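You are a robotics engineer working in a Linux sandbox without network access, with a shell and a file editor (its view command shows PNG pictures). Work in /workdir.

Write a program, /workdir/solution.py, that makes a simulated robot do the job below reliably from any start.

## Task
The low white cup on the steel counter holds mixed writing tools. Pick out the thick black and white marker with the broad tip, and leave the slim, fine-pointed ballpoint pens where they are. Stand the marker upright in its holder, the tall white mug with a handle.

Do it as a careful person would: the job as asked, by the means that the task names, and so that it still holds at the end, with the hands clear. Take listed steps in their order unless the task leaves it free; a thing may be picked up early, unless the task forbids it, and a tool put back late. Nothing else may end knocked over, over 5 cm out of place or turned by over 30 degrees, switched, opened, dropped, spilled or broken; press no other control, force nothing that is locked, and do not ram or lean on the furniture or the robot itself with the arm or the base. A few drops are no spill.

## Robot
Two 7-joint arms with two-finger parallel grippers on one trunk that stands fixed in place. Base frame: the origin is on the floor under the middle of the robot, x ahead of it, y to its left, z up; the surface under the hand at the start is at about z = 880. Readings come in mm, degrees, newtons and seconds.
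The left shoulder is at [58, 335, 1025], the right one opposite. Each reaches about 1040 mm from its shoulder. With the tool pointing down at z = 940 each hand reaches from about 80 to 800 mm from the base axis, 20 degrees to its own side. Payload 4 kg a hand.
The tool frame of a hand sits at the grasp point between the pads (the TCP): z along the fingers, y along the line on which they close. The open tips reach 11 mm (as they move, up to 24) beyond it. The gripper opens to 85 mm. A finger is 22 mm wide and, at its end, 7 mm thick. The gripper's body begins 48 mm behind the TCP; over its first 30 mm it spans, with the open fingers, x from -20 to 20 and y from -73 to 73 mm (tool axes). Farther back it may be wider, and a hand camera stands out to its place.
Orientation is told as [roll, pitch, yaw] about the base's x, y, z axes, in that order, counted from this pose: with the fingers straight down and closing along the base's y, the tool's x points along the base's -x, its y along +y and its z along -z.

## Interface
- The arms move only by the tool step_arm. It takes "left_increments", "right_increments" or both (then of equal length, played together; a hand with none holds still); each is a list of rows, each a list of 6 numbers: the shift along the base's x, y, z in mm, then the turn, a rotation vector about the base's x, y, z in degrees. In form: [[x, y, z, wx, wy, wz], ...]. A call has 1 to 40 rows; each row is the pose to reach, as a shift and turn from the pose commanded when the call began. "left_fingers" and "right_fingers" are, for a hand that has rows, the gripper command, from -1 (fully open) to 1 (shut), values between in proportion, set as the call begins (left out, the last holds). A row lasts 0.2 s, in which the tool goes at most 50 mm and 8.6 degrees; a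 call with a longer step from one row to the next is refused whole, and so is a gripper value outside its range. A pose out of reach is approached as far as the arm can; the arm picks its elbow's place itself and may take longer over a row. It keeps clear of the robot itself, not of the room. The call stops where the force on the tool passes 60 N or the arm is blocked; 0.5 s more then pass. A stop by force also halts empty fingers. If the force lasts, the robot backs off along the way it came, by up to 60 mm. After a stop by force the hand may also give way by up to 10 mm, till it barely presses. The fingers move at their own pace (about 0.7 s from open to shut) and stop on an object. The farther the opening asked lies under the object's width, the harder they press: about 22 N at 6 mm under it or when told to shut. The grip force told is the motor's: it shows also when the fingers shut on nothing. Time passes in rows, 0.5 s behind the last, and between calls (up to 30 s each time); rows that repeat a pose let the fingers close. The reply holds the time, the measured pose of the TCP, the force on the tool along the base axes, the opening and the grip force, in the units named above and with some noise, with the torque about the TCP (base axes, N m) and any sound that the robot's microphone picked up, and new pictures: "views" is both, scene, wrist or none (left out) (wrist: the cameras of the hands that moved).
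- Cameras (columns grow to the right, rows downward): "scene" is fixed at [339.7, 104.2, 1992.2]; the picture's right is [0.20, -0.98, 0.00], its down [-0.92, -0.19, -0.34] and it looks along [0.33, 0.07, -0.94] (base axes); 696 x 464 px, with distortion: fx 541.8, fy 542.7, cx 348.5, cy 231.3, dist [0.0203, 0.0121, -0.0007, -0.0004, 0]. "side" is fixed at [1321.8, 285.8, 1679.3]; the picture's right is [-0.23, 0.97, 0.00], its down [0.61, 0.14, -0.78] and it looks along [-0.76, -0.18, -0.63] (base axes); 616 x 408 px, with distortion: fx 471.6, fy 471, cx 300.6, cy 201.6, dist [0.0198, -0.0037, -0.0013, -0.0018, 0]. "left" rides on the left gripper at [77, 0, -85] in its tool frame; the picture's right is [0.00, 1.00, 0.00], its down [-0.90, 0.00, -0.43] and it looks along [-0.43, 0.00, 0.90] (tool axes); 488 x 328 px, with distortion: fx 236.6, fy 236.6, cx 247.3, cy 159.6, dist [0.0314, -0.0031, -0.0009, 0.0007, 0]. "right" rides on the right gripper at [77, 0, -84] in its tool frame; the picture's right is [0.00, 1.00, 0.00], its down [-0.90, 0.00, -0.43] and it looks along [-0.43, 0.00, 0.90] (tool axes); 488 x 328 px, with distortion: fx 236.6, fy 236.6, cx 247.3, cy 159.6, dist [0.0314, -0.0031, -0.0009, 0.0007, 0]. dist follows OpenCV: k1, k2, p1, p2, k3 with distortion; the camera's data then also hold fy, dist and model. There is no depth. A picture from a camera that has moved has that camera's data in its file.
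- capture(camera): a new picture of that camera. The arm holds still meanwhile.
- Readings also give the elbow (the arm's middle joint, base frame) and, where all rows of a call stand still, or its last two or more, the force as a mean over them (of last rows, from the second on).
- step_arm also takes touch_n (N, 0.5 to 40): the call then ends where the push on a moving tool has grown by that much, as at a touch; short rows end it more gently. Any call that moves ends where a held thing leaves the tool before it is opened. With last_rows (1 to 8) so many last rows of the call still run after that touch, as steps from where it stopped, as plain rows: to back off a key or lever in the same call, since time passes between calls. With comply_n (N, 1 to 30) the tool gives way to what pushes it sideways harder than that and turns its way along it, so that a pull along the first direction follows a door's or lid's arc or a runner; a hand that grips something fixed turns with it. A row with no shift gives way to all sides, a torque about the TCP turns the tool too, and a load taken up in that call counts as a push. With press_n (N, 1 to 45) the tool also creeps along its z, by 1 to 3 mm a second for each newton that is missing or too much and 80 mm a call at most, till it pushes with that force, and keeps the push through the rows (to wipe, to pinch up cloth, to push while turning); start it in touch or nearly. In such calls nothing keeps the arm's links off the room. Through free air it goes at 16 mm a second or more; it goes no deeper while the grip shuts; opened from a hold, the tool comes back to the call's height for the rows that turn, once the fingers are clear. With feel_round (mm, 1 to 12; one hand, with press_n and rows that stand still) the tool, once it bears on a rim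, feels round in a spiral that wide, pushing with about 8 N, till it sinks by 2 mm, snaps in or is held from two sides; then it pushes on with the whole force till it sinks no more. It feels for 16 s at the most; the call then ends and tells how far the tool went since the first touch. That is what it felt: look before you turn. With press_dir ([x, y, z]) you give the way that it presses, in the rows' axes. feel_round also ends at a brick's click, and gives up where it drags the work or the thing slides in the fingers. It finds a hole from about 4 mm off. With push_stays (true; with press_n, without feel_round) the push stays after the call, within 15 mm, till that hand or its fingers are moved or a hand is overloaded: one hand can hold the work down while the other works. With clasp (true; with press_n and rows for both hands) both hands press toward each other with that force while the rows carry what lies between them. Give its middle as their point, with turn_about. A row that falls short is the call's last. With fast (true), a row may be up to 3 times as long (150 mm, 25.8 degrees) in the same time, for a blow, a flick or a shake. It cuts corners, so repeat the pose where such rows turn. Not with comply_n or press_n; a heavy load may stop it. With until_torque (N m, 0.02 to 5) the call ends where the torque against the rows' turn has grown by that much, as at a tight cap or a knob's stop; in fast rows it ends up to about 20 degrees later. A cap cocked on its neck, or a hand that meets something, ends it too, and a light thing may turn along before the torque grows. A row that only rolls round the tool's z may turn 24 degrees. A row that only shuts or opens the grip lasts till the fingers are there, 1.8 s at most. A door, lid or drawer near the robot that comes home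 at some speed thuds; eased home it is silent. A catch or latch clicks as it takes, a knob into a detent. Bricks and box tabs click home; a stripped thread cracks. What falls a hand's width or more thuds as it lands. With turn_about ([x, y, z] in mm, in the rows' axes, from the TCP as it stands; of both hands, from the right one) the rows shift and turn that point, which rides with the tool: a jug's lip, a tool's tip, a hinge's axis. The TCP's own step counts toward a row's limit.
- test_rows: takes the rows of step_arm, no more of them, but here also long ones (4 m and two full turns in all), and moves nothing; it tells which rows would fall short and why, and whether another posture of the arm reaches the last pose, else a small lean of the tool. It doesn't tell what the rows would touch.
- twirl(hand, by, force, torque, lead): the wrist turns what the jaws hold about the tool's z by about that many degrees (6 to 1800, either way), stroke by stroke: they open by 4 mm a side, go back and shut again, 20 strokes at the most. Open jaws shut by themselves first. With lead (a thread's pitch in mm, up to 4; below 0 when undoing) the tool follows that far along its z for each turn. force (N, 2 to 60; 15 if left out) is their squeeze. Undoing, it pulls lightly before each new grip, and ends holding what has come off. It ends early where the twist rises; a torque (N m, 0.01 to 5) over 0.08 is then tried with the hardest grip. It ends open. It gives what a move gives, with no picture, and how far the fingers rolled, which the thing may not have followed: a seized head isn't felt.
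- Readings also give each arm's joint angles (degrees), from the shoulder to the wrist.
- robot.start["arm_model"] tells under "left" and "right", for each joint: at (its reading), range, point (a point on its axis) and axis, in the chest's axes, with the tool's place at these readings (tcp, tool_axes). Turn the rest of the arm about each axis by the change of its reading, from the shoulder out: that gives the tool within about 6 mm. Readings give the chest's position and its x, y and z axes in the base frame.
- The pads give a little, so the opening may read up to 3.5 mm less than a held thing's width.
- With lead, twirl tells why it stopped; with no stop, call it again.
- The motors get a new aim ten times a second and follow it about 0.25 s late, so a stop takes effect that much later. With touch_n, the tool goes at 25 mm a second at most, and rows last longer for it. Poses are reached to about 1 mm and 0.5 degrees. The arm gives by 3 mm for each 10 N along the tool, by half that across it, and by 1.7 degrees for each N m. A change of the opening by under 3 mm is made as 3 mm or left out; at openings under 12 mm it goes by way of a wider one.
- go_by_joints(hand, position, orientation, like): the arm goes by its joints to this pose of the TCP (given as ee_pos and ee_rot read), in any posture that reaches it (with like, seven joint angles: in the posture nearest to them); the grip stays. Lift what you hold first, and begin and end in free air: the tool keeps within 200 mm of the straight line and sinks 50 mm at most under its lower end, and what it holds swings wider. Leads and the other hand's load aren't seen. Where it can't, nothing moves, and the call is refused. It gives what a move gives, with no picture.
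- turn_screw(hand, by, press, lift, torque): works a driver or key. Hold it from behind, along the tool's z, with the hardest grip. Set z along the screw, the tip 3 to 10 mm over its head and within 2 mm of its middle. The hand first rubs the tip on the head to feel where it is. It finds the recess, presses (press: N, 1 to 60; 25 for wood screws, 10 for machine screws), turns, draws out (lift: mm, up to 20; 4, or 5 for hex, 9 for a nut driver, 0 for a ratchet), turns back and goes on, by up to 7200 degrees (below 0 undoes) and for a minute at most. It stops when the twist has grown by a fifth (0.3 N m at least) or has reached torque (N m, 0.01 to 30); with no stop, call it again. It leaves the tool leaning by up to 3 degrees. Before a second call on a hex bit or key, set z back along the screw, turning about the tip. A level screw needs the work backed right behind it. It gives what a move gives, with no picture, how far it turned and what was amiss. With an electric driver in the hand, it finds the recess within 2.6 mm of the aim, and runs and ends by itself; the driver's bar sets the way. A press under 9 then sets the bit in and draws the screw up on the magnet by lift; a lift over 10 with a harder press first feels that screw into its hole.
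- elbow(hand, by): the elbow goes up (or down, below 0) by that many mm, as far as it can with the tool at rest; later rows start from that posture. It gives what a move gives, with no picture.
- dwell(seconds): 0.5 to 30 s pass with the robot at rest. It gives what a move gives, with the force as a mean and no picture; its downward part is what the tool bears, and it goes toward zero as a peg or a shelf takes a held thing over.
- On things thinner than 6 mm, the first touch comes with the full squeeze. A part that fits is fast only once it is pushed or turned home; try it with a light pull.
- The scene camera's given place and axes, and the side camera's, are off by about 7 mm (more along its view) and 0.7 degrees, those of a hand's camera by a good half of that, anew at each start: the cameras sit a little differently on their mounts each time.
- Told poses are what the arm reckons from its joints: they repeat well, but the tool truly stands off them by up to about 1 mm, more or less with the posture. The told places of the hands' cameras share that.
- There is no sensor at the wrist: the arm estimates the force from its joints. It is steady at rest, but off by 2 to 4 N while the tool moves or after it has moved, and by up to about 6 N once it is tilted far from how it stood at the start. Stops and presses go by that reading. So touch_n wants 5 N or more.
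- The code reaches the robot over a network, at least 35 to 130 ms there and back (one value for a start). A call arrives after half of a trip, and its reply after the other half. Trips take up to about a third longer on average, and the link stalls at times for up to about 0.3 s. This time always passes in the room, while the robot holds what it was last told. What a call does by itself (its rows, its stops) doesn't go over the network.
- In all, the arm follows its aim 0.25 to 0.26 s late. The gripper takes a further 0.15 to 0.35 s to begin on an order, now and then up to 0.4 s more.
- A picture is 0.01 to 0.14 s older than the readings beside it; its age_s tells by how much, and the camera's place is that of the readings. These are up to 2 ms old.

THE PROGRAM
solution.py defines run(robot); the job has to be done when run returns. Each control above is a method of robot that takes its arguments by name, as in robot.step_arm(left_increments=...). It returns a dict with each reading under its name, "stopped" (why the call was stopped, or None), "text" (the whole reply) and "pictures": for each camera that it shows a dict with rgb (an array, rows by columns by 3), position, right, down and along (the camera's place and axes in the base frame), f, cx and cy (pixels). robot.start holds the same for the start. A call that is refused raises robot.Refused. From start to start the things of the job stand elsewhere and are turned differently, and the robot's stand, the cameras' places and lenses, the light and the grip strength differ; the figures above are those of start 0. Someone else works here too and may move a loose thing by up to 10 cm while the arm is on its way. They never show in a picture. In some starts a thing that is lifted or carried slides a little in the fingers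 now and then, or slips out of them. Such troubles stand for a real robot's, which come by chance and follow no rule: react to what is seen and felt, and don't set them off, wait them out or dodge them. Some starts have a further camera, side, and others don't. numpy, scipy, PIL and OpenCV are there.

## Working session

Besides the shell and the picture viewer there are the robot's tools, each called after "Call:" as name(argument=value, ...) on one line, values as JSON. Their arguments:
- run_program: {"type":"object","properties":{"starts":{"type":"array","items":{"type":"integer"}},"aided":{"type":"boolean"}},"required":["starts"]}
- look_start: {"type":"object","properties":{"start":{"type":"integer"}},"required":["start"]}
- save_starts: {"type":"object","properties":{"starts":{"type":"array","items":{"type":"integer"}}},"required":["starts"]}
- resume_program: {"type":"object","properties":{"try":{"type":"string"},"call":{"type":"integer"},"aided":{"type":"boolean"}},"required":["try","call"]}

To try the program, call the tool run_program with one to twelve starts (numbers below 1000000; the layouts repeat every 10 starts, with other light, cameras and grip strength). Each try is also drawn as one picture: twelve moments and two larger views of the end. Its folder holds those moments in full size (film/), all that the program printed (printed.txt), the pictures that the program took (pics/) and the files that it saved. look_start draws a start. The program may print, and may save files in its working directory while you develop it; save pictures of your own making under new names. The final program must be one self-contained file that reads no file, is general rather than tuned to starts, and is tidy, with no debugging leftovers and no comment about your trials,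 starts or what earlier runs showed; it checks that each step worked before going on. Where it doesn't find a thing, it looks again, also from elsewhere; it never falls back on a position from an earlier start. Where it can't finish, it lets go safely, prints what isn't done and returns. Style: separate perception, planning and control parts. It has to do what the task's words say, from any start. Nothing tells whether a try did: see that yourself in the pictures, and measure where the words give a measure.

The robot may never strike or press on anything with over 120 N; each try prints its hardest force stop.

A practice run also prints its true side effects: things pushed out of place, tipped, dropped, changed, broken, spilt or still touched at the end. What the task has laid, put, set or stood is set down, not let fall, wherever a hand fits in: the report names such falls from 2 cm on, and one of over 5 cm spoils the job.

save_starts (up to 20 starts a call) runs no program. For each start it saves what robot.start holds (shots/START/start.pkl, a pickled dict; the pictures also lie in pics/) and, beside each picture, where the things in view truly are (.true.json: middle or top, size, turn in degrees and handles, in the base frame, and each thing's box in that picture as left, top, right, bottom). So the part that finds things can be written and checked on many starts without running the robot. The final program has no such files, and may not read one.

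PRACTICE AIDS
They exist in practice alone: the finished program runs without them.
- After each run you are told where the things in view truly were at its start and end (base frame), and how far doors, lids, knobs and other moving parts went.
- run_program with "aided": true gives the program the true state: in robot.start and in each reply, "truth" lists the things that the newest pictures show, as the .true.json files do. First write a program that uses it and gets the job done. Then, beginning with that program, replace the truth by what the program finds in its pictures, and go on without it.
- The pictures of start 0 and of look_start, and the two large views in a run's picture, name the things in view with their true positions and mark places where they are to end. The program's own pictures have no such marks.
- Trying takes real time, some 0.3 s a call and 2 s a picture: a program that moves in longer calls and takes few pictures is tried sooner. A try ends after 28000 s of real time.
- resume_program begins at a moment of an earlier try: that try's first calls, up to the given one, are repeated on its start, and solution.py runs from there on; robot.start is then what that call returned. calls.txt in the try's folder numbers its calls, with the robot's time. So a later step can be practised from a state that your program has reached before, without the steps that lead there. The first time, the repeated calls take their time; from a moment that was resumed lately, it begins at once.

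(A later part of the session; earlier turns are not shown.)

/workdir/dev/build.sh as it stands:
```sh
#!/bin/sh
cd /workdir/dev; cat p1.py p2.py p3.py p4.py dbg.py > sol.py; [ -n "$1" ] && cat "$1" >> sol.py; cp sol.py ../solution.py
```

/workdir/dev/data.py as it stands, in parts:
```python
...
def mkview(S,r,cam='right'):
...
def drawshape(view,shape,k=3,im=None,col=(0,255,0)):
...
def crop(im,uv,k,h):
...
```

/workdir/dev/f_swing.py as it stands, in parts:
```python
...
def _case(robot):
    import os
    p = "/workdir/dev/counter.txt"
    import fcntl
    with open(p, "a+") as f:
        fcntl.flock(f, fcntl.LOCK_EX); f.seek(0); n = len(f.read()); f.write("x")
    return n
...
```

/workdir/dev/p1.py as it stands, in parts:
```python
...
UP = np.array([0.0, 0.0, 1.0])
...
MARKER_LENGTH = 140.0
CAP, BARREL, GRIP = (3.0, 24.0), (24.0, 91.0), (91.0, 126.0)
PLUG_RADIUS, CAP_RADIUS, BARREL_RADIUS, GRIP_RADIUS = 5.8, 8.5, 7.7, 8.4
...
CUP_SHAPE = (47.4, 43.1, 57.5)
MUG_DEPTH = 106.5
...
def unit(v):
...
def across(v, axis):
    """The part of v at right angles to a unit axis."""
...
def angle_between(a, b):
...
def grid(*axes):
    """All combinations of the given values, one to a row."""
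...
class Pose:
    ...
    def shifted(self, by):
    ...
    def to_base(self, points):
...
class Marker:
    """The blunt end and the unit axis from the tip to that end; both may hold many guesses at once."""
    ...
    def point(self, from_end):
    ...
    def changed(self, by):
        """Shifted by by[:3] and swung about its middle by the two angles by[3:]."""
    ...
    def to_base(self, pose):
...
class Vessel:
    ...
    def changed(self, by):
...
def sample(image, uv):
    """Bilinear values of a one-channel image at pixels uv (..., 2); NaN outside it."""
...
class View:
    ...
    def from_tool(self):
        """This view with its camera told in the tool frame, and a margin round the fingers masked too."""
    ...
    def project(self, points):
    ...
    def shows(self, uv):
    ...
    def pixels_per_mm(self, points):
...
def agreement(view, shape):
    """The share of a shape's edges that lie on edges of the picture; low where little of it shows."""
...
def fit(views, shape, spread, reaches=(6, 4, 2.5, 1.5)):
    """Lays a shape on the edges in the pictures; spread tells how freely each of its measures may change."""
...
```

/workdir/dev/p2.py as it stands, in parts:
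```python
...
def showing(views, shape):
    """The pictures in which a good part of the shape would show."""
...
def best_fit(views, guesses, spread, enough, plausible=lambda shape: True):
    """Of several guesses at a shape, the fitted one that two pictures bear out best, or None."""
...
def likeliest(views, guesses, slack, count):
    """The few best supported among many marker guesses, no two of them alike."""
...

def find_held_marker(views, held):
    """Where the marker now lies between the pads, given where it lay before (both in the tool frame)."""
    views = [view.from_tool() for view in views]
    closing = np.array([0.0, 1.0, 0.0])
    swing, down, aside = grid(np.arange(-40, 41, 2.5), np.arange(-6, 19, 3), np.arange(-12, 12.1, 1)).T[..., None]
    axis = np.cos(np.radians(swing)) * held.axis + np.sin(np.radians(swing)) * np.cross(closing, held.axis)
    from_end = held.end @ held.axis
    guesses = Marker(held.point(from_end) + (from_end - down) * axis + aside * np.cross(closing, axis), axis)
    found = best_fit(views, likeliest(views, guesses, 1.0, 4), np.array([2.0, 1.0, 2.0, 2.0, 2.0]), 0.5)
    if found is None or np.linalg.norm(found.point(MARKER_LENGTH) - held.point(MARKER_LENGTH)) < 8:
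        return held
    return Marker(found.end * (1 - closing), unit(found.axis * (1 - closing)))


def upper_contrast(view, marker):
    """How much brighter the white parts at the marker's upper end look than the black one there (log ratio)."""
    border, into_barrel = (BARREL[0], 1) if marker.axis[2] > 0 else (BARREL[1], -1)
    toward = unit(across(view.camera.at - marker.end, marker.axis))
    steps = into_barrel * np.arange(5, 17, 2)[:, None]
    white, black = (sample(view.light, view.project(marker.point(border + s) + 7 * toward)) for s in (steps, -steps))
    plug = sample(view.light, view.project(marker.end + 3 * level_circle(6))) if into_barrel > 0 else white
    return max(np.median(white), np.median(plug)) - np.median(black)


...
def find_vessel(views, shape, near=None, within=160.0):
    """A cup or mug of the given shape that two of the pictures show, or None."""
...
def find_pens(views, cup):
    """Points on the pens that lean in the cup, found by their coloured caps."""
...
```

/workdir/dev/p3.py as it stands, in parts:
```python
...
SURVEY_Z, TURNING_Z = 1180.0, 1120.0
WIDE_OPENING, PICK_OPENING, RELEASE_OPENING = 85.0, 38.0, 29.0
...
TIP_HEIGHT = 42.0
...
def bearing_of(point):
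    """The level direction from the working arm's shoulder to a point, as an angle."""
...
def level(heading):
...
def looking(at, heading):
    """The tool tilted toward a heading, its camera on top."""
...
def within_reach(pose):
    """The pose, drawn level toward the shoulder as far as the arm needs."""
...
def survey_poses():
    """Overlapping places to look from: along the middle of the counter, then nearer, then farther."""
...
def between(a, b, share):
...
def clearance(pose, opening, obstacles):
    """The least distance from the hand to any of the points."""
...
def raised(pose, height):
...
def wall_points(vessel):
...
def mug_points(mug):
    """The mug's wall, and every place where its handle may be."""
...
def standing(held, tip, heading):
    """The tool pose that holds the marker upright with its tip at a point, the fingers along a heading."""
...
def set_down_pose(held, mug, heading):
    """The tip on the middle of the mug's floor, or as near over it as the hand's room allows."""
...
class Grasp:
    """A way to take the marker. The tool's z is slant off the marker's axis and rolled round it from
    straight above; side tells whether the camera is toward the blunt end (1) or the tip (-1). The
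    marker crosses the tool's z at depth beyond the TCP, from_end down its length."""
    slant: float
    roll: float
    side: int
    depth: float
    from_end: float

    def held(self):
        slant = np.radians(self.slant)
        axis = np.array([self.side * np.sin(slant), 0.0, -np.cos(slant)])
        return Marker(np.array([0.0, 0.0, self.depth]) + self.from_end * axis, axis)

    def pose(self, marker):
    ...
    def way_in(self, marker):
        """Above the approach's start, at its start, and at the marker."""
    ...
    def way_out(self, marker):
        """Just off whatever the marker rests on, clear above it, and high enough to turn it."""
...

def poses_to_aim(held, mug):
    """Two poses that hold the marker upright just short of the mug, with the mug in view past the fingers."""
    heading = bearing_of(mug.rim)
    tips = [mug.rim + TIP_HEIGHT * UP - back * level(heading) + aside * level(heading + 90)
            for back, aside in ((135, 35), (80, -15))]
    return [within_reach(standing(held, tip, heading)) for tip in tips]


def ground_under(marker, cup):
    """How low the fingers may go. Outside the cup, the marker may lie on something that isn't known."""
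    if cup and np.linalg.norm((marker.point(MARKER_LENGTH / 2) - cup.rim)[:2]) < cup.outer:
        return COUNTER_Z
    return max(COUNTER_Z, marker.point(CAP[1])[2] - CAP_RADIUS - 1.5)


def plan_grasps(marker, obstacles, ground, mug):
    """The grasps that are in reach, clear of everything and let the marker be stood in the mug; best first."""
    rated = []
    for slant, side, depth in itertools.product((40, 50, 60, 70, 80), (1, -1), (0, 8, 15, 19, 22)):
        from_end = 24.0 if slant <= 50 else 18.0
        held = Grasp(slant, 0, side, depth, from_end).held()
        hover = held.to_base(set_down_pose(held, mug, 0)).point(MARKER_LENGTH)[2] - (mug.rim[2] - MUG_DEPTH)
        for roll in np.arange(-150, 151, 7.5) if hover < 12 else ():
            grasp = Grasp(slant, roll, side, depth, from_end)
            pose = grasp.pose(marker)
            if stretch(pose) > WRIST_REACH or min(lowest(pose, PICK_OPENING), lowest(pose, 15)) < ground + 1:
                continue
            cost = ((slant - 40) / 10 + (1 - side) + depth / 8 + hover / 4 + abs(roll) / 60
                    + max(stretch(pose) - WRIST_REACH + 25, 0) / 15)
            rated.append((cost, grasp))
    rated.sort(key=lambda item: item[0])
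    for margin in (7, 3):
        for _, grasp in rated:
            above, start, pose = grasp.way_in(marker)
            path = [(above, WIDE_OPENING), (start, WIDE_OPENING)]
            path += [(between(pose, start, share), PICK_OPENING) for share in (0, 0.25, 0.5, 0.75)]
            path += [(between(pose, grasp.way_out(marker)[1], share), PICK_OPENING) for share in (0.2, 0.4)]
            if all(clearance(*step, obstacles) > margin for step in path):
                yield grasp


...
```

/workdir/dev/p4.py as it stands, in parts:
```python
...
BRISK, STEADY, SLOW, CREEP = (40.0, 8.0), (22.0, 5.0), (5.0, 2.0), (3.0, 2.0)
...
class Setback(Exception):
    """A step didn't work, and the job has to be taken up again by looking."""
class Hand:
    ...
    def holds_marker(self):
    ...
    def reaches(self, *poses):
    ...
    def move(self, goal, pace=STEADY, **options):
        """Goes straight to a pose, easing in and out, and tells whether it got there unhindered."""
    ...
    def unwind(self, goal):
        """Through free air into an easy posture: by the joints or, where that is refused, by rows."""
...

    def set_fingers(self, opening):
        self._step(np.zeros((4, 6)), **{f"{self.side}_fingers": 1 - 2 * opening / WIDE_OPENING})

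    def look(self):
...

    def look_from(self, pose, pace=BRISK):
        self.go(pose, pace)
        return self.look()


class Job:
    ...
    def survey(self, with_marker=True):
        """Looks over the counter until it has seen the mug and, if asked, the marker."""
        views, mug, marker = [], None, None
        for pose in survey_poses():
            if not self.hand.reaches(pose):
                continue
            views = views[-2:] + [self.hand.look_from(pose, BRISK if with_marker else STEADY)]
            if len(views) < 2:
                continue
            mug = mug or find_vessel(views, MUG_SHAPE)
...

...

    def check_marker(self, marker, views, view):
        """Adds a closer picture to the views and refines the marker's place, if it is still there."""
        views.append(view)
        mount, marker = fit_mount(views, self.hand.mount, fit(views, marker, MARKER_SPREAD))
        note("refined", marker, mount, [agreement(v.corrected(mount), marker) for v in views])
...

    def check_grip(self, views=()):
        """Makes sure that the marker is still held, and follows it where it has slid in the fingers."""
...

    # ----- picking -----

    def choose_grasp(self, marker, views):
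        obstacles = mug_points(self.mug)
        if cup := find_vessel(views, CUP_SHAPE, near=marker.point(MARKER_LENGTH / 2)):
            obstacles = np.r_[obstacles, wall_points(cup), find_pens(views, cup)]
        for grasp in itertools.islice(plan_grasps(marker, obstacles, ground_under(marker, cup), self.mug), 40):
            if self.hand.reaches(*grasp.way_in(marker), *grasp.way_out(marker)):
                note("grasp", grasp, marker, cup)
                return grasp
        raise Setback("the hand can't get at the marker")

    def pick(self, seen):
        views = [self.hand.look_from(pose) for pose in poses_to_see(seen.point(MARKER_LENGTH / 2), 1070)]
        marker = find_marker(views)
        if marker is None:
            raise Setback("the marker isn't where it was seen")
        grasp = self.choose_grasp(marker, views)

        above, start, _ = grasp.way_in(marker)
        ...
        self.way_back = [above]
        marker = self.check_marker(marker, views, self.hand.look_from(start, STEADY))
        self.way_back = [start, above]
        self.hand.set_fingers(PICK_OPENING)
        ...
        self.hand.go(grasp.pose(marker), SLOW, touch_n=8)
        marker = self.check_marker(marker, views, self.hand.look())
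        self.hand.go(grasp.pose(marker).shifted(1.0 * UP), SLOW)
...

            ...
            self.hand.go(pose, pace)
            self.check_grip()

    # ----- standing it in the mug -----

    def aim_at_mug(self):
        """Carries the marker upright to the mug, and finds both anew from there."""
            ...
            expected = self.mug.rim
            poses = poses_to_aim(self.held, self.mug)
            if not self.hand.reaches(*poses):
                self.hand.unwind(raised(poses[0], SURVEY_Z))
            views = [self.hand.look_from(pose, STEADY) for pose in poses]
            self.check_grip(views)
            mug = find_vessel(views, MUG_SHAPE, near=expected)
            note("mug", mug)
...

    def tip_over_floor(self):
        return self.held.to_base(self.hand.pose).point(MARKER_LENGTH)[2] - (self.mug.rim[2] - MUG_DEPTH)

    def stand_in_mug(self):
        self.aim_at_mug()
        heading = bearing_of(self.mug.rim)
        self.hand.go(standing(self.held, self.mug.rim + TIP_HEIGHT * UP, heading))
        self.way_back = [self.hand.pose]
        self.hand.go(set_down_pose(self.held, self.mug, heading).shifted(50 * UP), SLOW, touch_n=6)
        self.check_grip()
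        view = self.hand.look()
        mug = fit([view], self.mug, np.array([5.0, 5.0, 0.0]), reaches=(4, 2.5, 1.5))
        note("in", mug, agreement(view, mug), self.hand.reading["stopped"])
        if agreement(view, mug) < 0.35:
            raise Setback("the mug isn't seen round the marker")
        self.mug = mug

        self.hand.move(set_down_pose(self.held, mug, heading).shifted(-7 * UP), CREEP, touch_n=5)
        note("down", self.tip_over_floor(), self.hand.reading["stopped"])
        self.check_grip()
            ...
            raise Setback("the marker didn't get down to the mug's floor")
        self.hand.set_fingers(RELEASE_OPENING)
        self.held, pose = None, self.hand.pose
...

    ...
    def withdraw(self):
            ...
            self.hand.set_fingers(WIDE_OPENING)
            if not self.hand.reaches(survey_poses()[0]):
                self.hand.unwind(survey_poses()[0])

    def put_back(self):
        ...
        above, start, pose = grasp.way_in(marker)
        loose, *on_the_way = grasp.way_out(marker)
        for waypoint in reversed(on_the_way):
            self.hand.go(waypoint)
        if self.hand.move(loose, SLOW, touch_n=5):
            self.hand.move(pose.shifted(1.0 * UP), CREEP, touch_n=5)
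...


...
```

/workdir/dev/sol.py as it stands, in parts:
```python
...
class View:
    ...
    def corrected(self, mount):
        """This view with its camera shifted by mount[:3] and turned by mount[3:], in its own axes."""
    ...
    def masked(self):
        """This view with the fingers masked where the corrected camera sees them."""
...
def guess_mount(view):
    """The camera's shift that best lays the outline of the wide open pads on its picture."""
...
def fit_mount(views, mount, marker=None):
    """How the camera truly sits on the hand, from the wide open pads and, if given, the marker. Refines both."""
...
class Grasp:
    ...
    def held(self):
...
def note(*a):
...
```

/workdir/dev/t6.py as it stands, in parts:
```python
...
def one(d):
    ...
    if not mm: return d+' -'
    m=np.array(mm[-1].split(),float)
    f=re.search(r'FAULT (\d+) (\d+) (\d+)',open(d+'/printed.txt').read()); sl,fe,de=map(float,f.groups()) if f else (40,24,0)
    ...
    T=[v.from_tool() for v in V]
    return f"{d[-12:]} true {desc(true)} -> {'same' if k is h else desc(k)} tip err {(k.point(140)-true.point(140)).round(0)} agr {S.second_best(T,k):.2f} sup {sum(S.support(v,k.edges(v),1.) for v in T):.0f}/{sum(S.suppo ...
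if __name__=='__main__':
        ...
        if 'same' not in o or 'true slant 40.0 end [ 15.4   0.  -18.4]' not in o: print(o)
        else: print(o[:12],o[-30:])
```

```bash
cd /workdir/dev && sed -i "s/    m=np.array(mm\[-1\].split(),float)/    m=np.array(mm[-1].split(),float)\n    if len(m)!=6: v0=[mkview(S,r) for r in L[1:] if 'right' in r.get('pictures',{})][0]; m=S.fit_mount([v0],S.guess_mount(v0))[0]/" t6.py; OMP_NUM_THREADS=1 python t6.py
```

```text
/workdir/runs/006_start100 -
/workdir/runs/006_start101 -
006_start102 true slant 40.0 end [ 15.4   0.  -18.4] -> slant 45.2 end [ 19.3  -0.  -18.9] tip err [-5.  0. -9.] agr 0.40 sup 2/-9 1.5s
006_start103 0. 0.] agr 0.40 sup -4/-4 1.7s
006_start104 true slant 40.0 end [ 15.4   0.  -18.4] -> slant 46.6 end [ 15.   -0.  -15.3] tip err [-12.   0.  -8.] agr 0.40 sup 10/4 1.7s
006_start105 true slant 40.0 end [ 15.4   0.  -18.4] -> slant 49.6 end [ 18.5  -0.  -18.7] tip err [-14.   0. -17.] agr 0.35 sup 9/-5 1.7s
006_start106 true slant 40.0 end [ 15.4   0.  -18.4] -> slant 45.4 end [ 17.8  -0.  -17.5] tip err [-7.  0. -8.] agr 0.50 sup 11/-6 1.9s
006_start107 true slant 40.0 end [ 15.4   0.  -18.4] -> slant 51.0 end [ 15.9  -0.  -16.8] tip err [-18.   0. -17.] agr 0.55 sup 11/9 1.8s
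006_start108 true slant 40.0 end [ 15.4   0.  -18.4] -> slant 41.2 end [ 20.9  -0.  -18.1] tip err [ 3. -0. -2.] agr 0.35 sup -0/-12 1.7s
006_start109 true slant 40.0 end [ 15.4   0.  -18.4] -> slant 38.3 end [ 18.8  -0.  -17.5] tip err [ 7. -0.  3.] agr 0.45 sup 7/-19 1.8s
007_start100 true slant 40.0 end [ 15.4   0.  -18.4] -> slant 48.4 end [ 17.1  -0.  -16.1] tip err [-13.   0. -12.] agr 0.63 sup 9/-14 1.9s
008_start200 true slant 40.0 end [ 15.4   0.  -18.4] -> slant 48.0 end [ 17.5  -0.  -16.7] tip err [-12.   0. -12.] agr 0.40 sup 9/-16 1.5s
008_start201 true slant 40.0 end [ 15.4   0.  -18.4] -> slant 47.7 end [ 18.8  -0.  -16.5] tip err [-10.   0. -11.] agr 0.45 sup 2/-13 1.8s
008_start202  0.] agr 0.20 sup -12/-12 1.9s
008_start203 true slant 40.0 end [ 15.4   0.  -18.4] -> slant 48.8 end [ 15.9  -0.  -18.7] tip err [-15.   0. -15.] agr 0.60 sup 12/11 2.0s
008_start204 0. 0.] agr 0.40 sup -7/-7 1.9s
008_start205 true slant 40.0 end [ 15.4   0.  -18.4] -> slant 42.4 end [ 21.   -0.  -21.5] tip err [ 1. -0. -7.] agr 0.45 sup 5/-11 1.7s
008_start206 true slant 40.0 end [ 15.4   0.  -18.4] -> slant 44.9 end [ 18.   -0.  -17.4] tip err [-6. -0. -7.] agr 0.55 sup 5/-14 1.8s
008_start207 true slant 40.0 end [ 15.4   0.  -18.4] -> slant 39.2 end [ 18.   -0.  -17.8] tip err [ 4. -0.  2.] agr 0.50 sup 8/-8 1.8s
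008_start208 true slant 40.0 end [ 15.4   0.  -18.4] -> slant 47.4 end [ 17.7  -0.  -18.4] tip err [-11.  -0. -12.] agr 0.50 sup 8/-3 1.7s
008_start209  0.] agr 0.20 sup -16/-16 2.0s
009_start300 true slant 20.0 end [  8.2   0.  -22.6] -> slant 22.1 end [ 10.   -0.  -21.2] tip err [-3.  0. -1.] agr 0.45 sup 6/-5 1.4s
010_start301 true slant 62.0 end [ 21.2   0.  -11.3] -> slant 63.8 end [23.2 -0.  -8.5] tip err [ 0. -0. -1.] agr 0.42 sup 9/-13 1.7s
010_start302 true slant 52.0 end [ 18.9   0.  -14.8] -> slant 52.3 end [ 28.   -0.  -22.3] tip err [ 9. -0. -8.] agr 0.47 sup 8/-12 1.4s
010_start303 true slant 40.0 end [15.4  0.  -9.4] -> slant 36.6 end [19.  -0.  -9.2] tip err [10.  0.  5.] agr 0.40 sup -1/-11 1.8s
010_start304 true slant 28.0 end [ 11.3   0.  -21.2] -> slant 30.2 end [ 13.   -0.  -20.4] tip err [-3. -0. -2.] agr 0.57 sup 20/-3 1.5s
010_start305 true slant 55.0 end [11.5  0.  -0. ] -> slant 55.9 end [14.2 -0.  -1.4] tip err [ 1.  0. -3.] agr 0.53 sup 9/-12 1.5s
010_start306 true slant 40.0 end [ 7.7  0.  -9.2] -> slant 45.1 end [ 7.4 -0.  -5. ] tip err [-9.  0. -4.] agr 0.55 sup 4/-16 1.7s
010_start307 true slant 75.0 end [19.3  0.  -5.2] -> slant 76.2 end [18.3 -0.  -2.3] tip err [-2. -0.  0.] agr 0.20 sup -6/-14 1.7s
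```

```bash
cd /workdir/dev && python - <<'E'
s=open('p2.py').read()
a=s.index('def find_held_marker'); b=s.index('def upper_contrast')
s=s[:a]+'''def grip_contrast(view, marker):
    """How much darker the marker's grip looks than its barrel (log ratio); 0 where cap or fingers hide them."""
    toward = unit(across(view.camera.at - marker.end, marker.axis))
    white, black = (view.project(marker.point(np.linspace(*part, 5)[:, None]) + 8 * toward)
                    for part in ((GRIP[0] - 25, GRIP[0] - 10), (GRIP[0] + 10, GRIP[1] - 8)))
    cap = marker.point(CAP[1])
    past_cap = np.linalg.norm(white[0] - view.project(cap)) > CAP_RADIUS * view.pixels_per_mm(cap)
    if not (past_cap and view.shows(np.r_[white, black]).all()):
        return 0.0
    return np.median(sample(view.light, white)) - np.median(sample(view.light, black))


def find_held_marker(views, held):
    """How the marker lies between the pads (tool frame): as before, unless it is clearly seen to have swung."""
    views = [view.from_tool() for view in views]
    closing = np.array([0.0, 1.0, 0.0])
    swing, down, aside = grid(np.arange(-40, 41, 2.5), np.arange(-6, 19, 3), np.arange(-12, 12.1, 1)).T[..., None]
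    axis = np.cos(np.radians(swing)) * held.axis + np.sin(np.radians(swing)) * np.cross(closing, held.axis)
    from_end = held.end @ held.axis
    guesses = Marker(held.point(from_end) + (from_end - down) * axis + aside * np.cross(closing, axis), axis)
    found = best_fit(views, likeliest(views, guesses, 1.0, 4), np.array([2.0, 1.0, 2.0, 2.0, 2.0]), 0.5,
                     lambda marker: min(grip_contrast(view, marker) for view in views) > 0.5)
    if found is None or angle_between(found.axis, held.axis) < 5:
        return held
    return Marker(found.end * (1 - closing), unit(found.axis * (1 - closing)))


'''+s[b:]
open('p2.py','w').write(s)
E
./build.sh; sed -i 's/ {t:.1f}s"/ c {[round(float(S.grip_contrast(v,k)),2) for v in T]}"/; s/else: print(o\[:12\],o\[-30:\])/else: print(o[9:12],"same",end="; ")/' t6.py;  OMP_NUM_THREADS=1 python t6.py
```

```text
/workdir/runs/006_start100 -
/workdir/runs/006_start101 -
102 same; 103 same; 104 same; 105 same; 106 same; 107 same; 108 same; 109 same; 100 same; 200 same; 201 same; 202 same; 203 same; 204 same; 205 same; 206 same; 207 same; 208 same; 209 same; 009_start300 true slant 20.0 end [  8.2   0.  -22.6] -> slant 22.1 end [ 10.   -0.  -21.2] tip err [-3.  0. -1.] agr 0.45 sup 6/-5 c [0.81, 0.92]
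010_start301 true slant 62.0 end [ 21.2   0.  -11.3] -> same tip err [28.  0. 34.] agr 0.20 sup -13/-13 c [0.0, 0.0]
010_start302 true slant 52.0 end [ 18.9   0.  -14.8] -> same tip err [17.  0. 17.] agr 0.15 sup -12/-12 c [0.0, 0.0]
010_start303 true slant 40.0 end [15.4  0.  -9.4] -> same tip err [ 0.  0. -9.] agr 0.15 sup -11/-11 c [0.0, 0.0]
010_start304 true slant 28.0 end [ 11.3   0.  -21.2] -> same tip err [-20.   0. -14.] agr 0.35 sup -3/-3 c [0.0, 0.0]
010_start305 true slant 55.0 end [11.5  0.  -0. ] -> same tip err [29.  0.  9.] agr 0.15 sup -12/-12 c [0.0, 0.0]
010_start306 true slant 40.0 end [ 7.7  0.  -9.2] -> same tip err [ 8.  0. -9.] agr 0.25 sup -16/-16 c [0.0, 0.0]
010_start307 true slant 75.0 end [19.3  0.  -5.2] -> slant 76.2 end [18.3 -0.  -2.3] tip err [-2. -0.  0.] agr 0.20 sup -6/-14 c [0.93, 1.07]
```

```bash
cd /workdir/dev && cat > t7.py <<'E'
from data import *
import sol as S, re
gc=S.grip_contrast; ims=[]
for d in ['010_start301','010_start302','010_start304','010_start305','006_start107','008_start203','006_start105','008_start208']:
    d='/workdir/runs/'+d
    L=pickle.load(open(d+'/log.pkl','rb')); N=open(d+'/notes.txt').read()
    m=np.array(re.findall(r'refined .*?\) \[(.*?)\]',N)[-1].split(),float)
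    if len(m)!=6: v0=[mkview(S,r) for r in L[1:] if 'right' in r.get('pictures',{})][0]; m=S.fit_mount([v0],S.guess_mount(v0))[0]
    e=[i for i,r in enumerate(L) if r.get('tag')=='mug']
    V=[mkview(S,r).corrected(m).masked() for r in L[:e[0]+1] if 'right' in r.get('pictures',{})][-2:]
    a=np.array([np.sin(np.radians(40)),0,-np.cos(np.radians(40))]); h=S.Marker(24*a,a)
    S.grip_contrast=lambda v,k:1; k=S.find_held_marker(V,h); T=[v.from_tool() for v in V]
    s=np.arange(40,140,8.)[:,None]
    v=T[0]; tw=S.unit(S.across(v.camera.at-k.end,k.axis)); uv=v.project(k.point(s)+8*tw); cap=k.point(24)
    print(d[-3:],'slant %.0f'%np.degrees(np.arctan2(k.axis[0],-k.axis[2])),'light',S.sample(v.light,uv).round(1),'past',(np.linalg.norm(uv-v.project(cap),axis=1)-8.5*v.pixels_per_mm(cap)).round().astype(int))
    im=drawshape(v,k,k=4); ims.append(crop(im,v.project(k.point(50)),4,160))
cv2.imwrite('o.png',np.vstack([np.hstack(ims[:4]),np.hstack(ims[4:])]))
E
python t7.py
```

```text
301 slant 64 light [5.2 5.1 5.  4.9 4.9 4.9 4.7 4.2 4.3 4.4 4.6 5.  5.3] past [10 14 18 22 25 28 31 34 36 38 40 42 44]
302 slant 52 light [4.8 4.8 4.8 4.8 4.8 4.7 4.3 4.1 4.2 4.3 4.4 4.5 4.6] past [ 4  5  7  8  9 10 10 11 12 13 13 14 14]
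304 slant 30 light [5.5 5.5 5.5 5.5 5.5 5.5 5.4 5.2 5.1 5.  5.1 5.1 5.2] past [ 3  5  6  7  8  9 10 11 12 13 13 14 14]
305 slant 56 light [4.8 4.9 5.  5.1 5.1 5.2 5.  4.6 4.7 4.8 4.9 5.1 5.3] past [ 6  8 10 12 14 16 17 19 20 21 22 23 24]
107 slant 51 light [5.3 5.4 5.5 5.5 5.6 5.6 5.6 5.6 5.6 5.6 5.6 5.6 5.6] past [2 2 3 3 3 3 4 4 4 4 4 5 5]
203 slant 49 light [4.2 4.2 4.3 4.3 4.3 4.3 4.3 4.4 4.4 4.4 4.4 4.4 4.4] past [1 1 1 1 1 1 2 2 2 2 2 2 2]
105 slant 50 light [4.5 4.5 4.6 4.6 4.6 4.7 4.7 4.7 4.7 4.8 4.8 4.8 4.8] past [1 1 1 1 1 1 1 1 1 1 2 2 2]
208 slant 47 light [5.4 5.4 5.4 5.4 5.4 5.4 5.4 5.4 5.4 5.4 5.4 5.4 5.4] past [0 0 0 0 0 0 0 0 0 0 0 0 0]
```

View /workdir/dev/o.png

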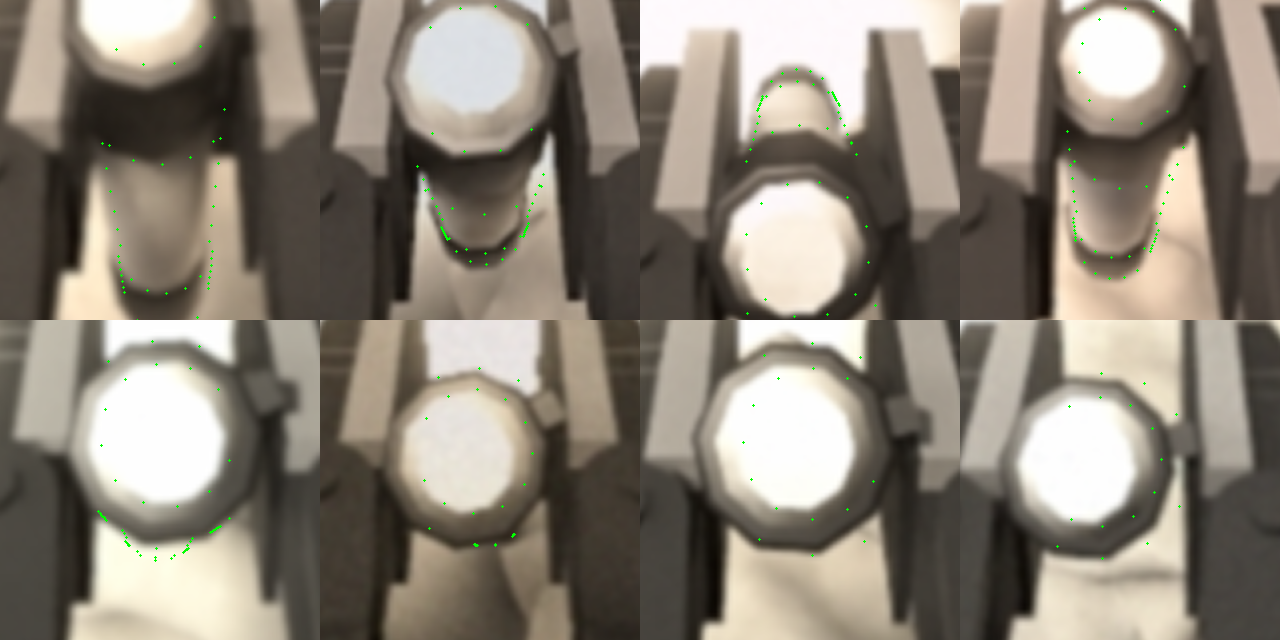

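```bash
cd /workdir/dev && python - <<'E'
s=open('p2.py').read()
a=s.index('def grip_contrast'); b=s.index('def find_held_marker')
s=s[:a]+'''def grip_contrast(view, marker):
    """How much darker the marker's grip looks than its barrel (log ratio); 0 where cap or fingers hide them."""
    toward = unit(across(view.camera.at - marker.end, marker.axis))
    uv = view.project(marker.point(GRIP[0] + np.array([[-15], [6], [14], [22]])) + 8 * toward)
    cap = marker.point(CAP[1])
    if np.linalg.norm(uv[0] - view.project(cap)) < CAP_RADIUS * view.pixels_per_mm(cap) + 4 or not view.shows(uv).all():
        return 0.0
    white, *black = sample(view.light, uv)
    return white - min(black)


'''+s[b:]
s=s.replace("for view in views) > 0.5)\n    if found is None or","for view in views) > 0.3)\n    if found is None or")
open('p2.py','w').write(s)
E
./build.sh; OMP_NUM_THREADS=1 python t6.py | cut -c1-200
python - <<'E'
s=open('/workdir/dev/p3.py').read()
# one camera side only
s=s.replace('''    """A way to take the marker. The tool's z is slant off the marker's axis and rolled round it from
    straight above; side tells whether the camera is toward the blunt end (1) or the tip (-1). The
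    marker crosses the tool's z at depth beyond the TCP, from_end down its length."""
    slant: float
    roll: float
    side: int
''','''    """A way to take the marker, with the camera toward its blunt end. The tool's z is slant off the marker's
    axis and rolled round it from straight above. The two cross at depth beyond the TCP, from_end down the marker."""
    slant: float
    roll: float
''')
s=s.replace("np.array([self.side * np.sin(slant), 0.0,","np.array([np.sin(slant), 0.0,")
s=s.replace("for slant, side, depth in itertools.product((40, 50, 60, 70, 80), (1, -1), (0, 8, 15, 19, 22)):","for slant, depth in itertools.product((40, 50, 60, 70, 80), (0, 8, 15, 19, 22)):")
s=s.replace("Grasp(slant, 0, side, depth, from_end)","Grasp(slant, 0, depth, from_end)").replace("Grasp(slant, roll, side, depth, from_end)","Grasp(slant, roll, depth, from_end)")
s=s.replace("(slant - 40) / 10 + (1 - side) + depth","(slant - 40) / 10 + depth")
a=s.index('def poses_to_aim'); b=s.index('def ground_under')
s=s[:a]+'''def poses_to_aim(mug):
    """Two poses just short of the mug that have it in view past the fingers, with a held marker well above it."""
    heading = bearing_of(mug.rim)
    over = mug.rim + (TIP_HEIGHT + MARKER_LENGTH - CAP[1]) * UP
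    return [within_reach(looking(over - back * level(heading) + aside * level(heading + 90), heading))
            for back, aside in ((135, 35), (80, -15))]


'''+s[b:]
open('/workdir/dev/p3.py','w').write(s)

s=open('/workdir/dev/p4.py').read()
s=s.replace('''    def set_fingers(self''','''    def travel(self, goal, pace=STEADY):
        """Through free air, in another posture where this one doesn't reach."""
        if not self.reaches(goal):
            self.go(raised(self.pose, TURNING_Z))
            self.unwind(raised(goal, TURNING_Z))
        self.go(goal, pace)

    def set_fingers(self''')
s=s.replace('''    def look_from(self, pose, pace=BRISK):
        self.go(pose, pace)
''','''    def look_from(self, pose, pace=BRISK):
        self.travel(pose, pace)
''')
s=s.replace('''            if not self.hand.reaches(pose):
                continue
            views = views[-2:]''','''            if views and not self.hand.reaches(pose):
                continue
            views = views[-2:]''')
s=s.replace('''            poses = poses_to_aim(self.held, self.mug)
            if not self.hand.reaches(*poses):
                self.hand.unwind(raised(poses[0], SURVEY_Z))
            views = [self.hand.look_from(pose, STEADY) for pose in poses]
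''','''            views = [self.hand.look_from(pose, STEADY) for pose in poses_to_aim(self.mug)]
''')
s=s.replace('''        marker = self.check_marker(marker, views, self.hand.look_from(start, STEADY))
''','''        self.hand.go(start)
        marker = self.check_marker(marker, views)
''')
s=s.replace("marker = self.check_marker(marker, views, self.hand.look())","marker = self.check_marker(marker, views)")
s=s.replace('''    def check_marker(self, marker, views, view):
        """Adds a closer picture to the views and refines the marker's place, if it is still there."""
        views.append(view)
''','''    def check_marker(self, marker, views):
        """Adds a picture from here to the views and refines the marker's place, if it is still there."""
        views.append(self.hand.look())
''')
a=s.index('    def check_grip('); b=s.index('    # ----- picking')
s=s[:a]+'''    def check_mug(self):
        """With the marker in the mug: refines the mug's place, if the fingers leave enough of its rim in view."""
        view = self.hand.look()
        if showing([view], self.mug):
            mug = fit([view], self.mug, np.array([5.0, 5.0, 0.0]), reaches=(4, 2.5, 1.5))
            note("in", mug, agreement(view, mug))
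            if agreement(view, mug) < 0.35:
                raise Setback("the mug isn't seen round the marker")
            self.mug = mug

    def check_grip(self):
        if not self.hand.holds_marker():
            raise Setback("the marker slipped out of the fingers")

'''+s[b:]
s=s.replace('''            self.check_grip(views)
''','''            self.check_grip()
            self.held = find_held_marker(views, self.held)
            note("held", self.held.end, self.held.axis)
''')
a=s.index('    def choose_grasp('); b=s.index('    def pick(')
s=s[:a]+'''    def choose_grasp(self, marker, views):
        """The best grasp that the arm can carry through, if need be after a change of posture."""
        obstacles = mug_points(self.mug)
        if cup := find_vessel(views, CUP_SHAPE, near=marker.point(MARKER_LENGTH / 2)):
            obstacles = np.r_[obstacles, wall_points(cup), find_pens(views, cup)]
        grasps = list(itertools.islice(plan_grasps(marker, obstacles, ground_under(marker, cup), self.mug), 20))
        for other_posture in (False, True) if grasps else ():
            if other_posture:
                self.hand.go(raised(self.hand.pose, TURNING_Z))
                self.hand.unwind(raised(grasps[0].way_in(marker)[0], TURNING_Z))
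            for grasp in grasps:
                if self.hand.reaches(*grasp.way_in(marker), *grasp.way_out(marker)):
                    note("grasp", grasp, marker, cup)
                    return grasp
        raise Setback("the hand can't get at the marker")

'''+s[b:]
a=s.index('    def tip_over_floor('); b=s.index('        self.hand.set_fingers(RELEASE_OPENING)')
s=s[:a]+'''    def stand_in_mug(self):
        self.aim_at_mug()
        heading = bearing_of(self.mug.rim)
        self.hand.travel(standing(self.held, self.mug.rim + TIP_HEIGHT * UP, heading))
        self.way_back = [self.hand.pose]
        self.hand.go(set_down_pose(self.held, self.mug, heading).shifted(50 * UP), SLOW, touch_n=6)
        self.check_mug()
        self.hand.move(set_down_pose(self.held, self.mug, heading).shifted(-7 * UP), CREEP, touch_n=5)
        self.check_grip()
        self.check_mug()
        # A marker that has slid down in the fingers meets the floor early, by a cap's length at most.
        early = self.held.to_base(self.hand.pose).point(MARKER_LENGTH)[2] - (self.mug.rim[2] - MUG_DEPTH)
        note("down", early, self.hand.reading["stopped"])
        if early > CAP[1]:
            raise Setback("the marker didn't get down to the mug's floor")
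'''+s[b:]
s=s.replace('''            if not self.hand.reaches(survey_poses()[0]):
                self.hand.unwind(survey_poses()[0])
''','')
s=s.replace('''        loose, *on_the_way = grasp.way_out(marker)
        for waypoint in reversed(on_the_way):
            self.hand.go(waypoint)
''','''        loose, clear, high = grasp.way_out(marker)
        self.hand.travel(high)
        self.hand.go(clear)
''')
open('/workdir/dev/p4.py','w').write(s)
E
cat > f_drop.py <<'E'

# ---- fault injection (development only) ----
def _case():
    import fcntl
    with open("/workdir/dev/counter.txt", "a+") as f:
        fcntl.flock(f, fcntl.LOCK_EX); f.seek(0); n = len(f.read()); f.write("x")
    return n
def _once(cls, name, before=None, after=None):
    real = getattr(cls, name)
    def f(self, *a, **k):
        setattr(cls, name, real)
        if before: a = before(self, *a) or a
        r = real(self, *a, **k)
        if after: r = after(self, r) or r
        return r
    setattr(cls, name, f)
def _drop(share, low=0):
    def go(self, *a):
        p = between(self.hand.pose, poses_to_aim(self.mug)[1], share).shifted(-low * UP)
        self.hand.go(p); self.hand.set_fingers(40); self.hand.set_fingers(0); note("DROP")
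    return lambda: _once(Job, "aim_at_mug", before=go)
def _drop_in_cup(n):
    def arm():
        real = Job.check_grip; count = [0]
        def f(self):
            count[0] += 1
            if count[0] == n: self.hand.set_fingers(36); self.hand.set_fingers(0); note("DROP")
            real(self)
        Job.check_grip = f
    return arm
def _mug_off(name, by):
    def off(self, r): self.mug = self.mug.changed(np.array(by, float))
    return lambda: _once(Job, name, after=off)
def _give_up():
    def no(self): raise Setback("test")
    Job.stand_in_mug = no
def _held(slant, from_end, depth):
    def arm():
        global plan_grasps
        real = plan_grasps
        def planned(marker, obstacles, ground, mug):
            g = next(real(marker, obstacles, ground, mug))
            for d in (0, 7.5, -7.5, 15, -15, 22, -22, 30, -30, 45, -45):
                h = Grasp(slant, g.roll + d, depth, from_end)
                if clearance(h.pose(marker), PICK_OPENING, obstacles) > 3: yield h
        plan_grasps = planned
        def wrong(self, r): self.held = Grasp(40, 0, 0, 24).held()
        _once(Job, "pick", after=wrong)
    return arm
_CASES = CASELIST
_run2 = run
def run(robot):
    case = _CASES[_case() % len(_CASES)]; print("FAULT", case); eval(case)()
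    _run2(robot)
E
cat > fb.sh <<'E'
#!/bin/sh
cd /workdir/dev; rm -f counter.txt; sed "s/CASELIST/$1/" f_drop.py > f_tmp.py; ./build.sh f_tmp.py; python -c "import sol"
E
chmod +x fb.sh; ./fb.sh '["_drop(0.2)", "_drop(0.75)", "_held(65,24,0)"]'
```

```text
/workdir/runs/006_start100 -
/workdir/runs/006_start101 -
102 same; 103 same; 104 same; 105 same; 106 same; 107 same; 108 same; 109 same; 100 same; 200 same; 201 same; 202 same; 203 same; 204 same; 205 same; 206 same; 207 same; 208 same; 209 same; 009_start3
010_start301 true slant 62.0 end [ 21.2   0.  -11.3] -> slant 63.8 end [23.2 -0.  -8.5] tip err [ 0. -0. -1.] agr 0.42 sup 9/-13 c [0.67, 0.62]
010_start302 true slant 52.0 end [ 18.9   0.  -14.8] -> slant 52.3 end [ 28.   -0.  -22.3] tip err [ 9. -0. -8.] agr 0.47 sup 8/-12 c [0.63, 0.46]
010_start303 true slant 40.0 end [15.4  0.  -9.4] -> same tip err [ 0.  0. -9.] agr 0.15 sup -11/-11 c [0.0, 0.0]
010_start304 true slant 28.0 end [ 11.3   0.  -21.2] -> slant 30.2 end [ 13.   -0.  -20.4] tip err [-3. -0. -2.] agr 0.57 sup 20/-3 c [0.48, 0.67]
010_start305 true slant 55.0 end [11.5  0.  -0. ] -> slant 55.9 end [14.2 -0.  -1.4] tip err [ 1.  0. -3.] agr 0.53 sup 9/-12 c [0.58, 0.61]
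010_start306 true slant 40.0 end [ 7.7  0.  -9.2] -> same tip err [ 8.  0. -9.] agr 0.25 sup -16/-16 c [0.0, 0.0]
010_start307 true slant 75.0 end [19.3  0.  -5.2] -> slant 76.2 end [18.3 -0.  -2.3] tip err [-2. -0.  0.] agr 0.20 sup -6/-14 c [1.05, 1.22]
```

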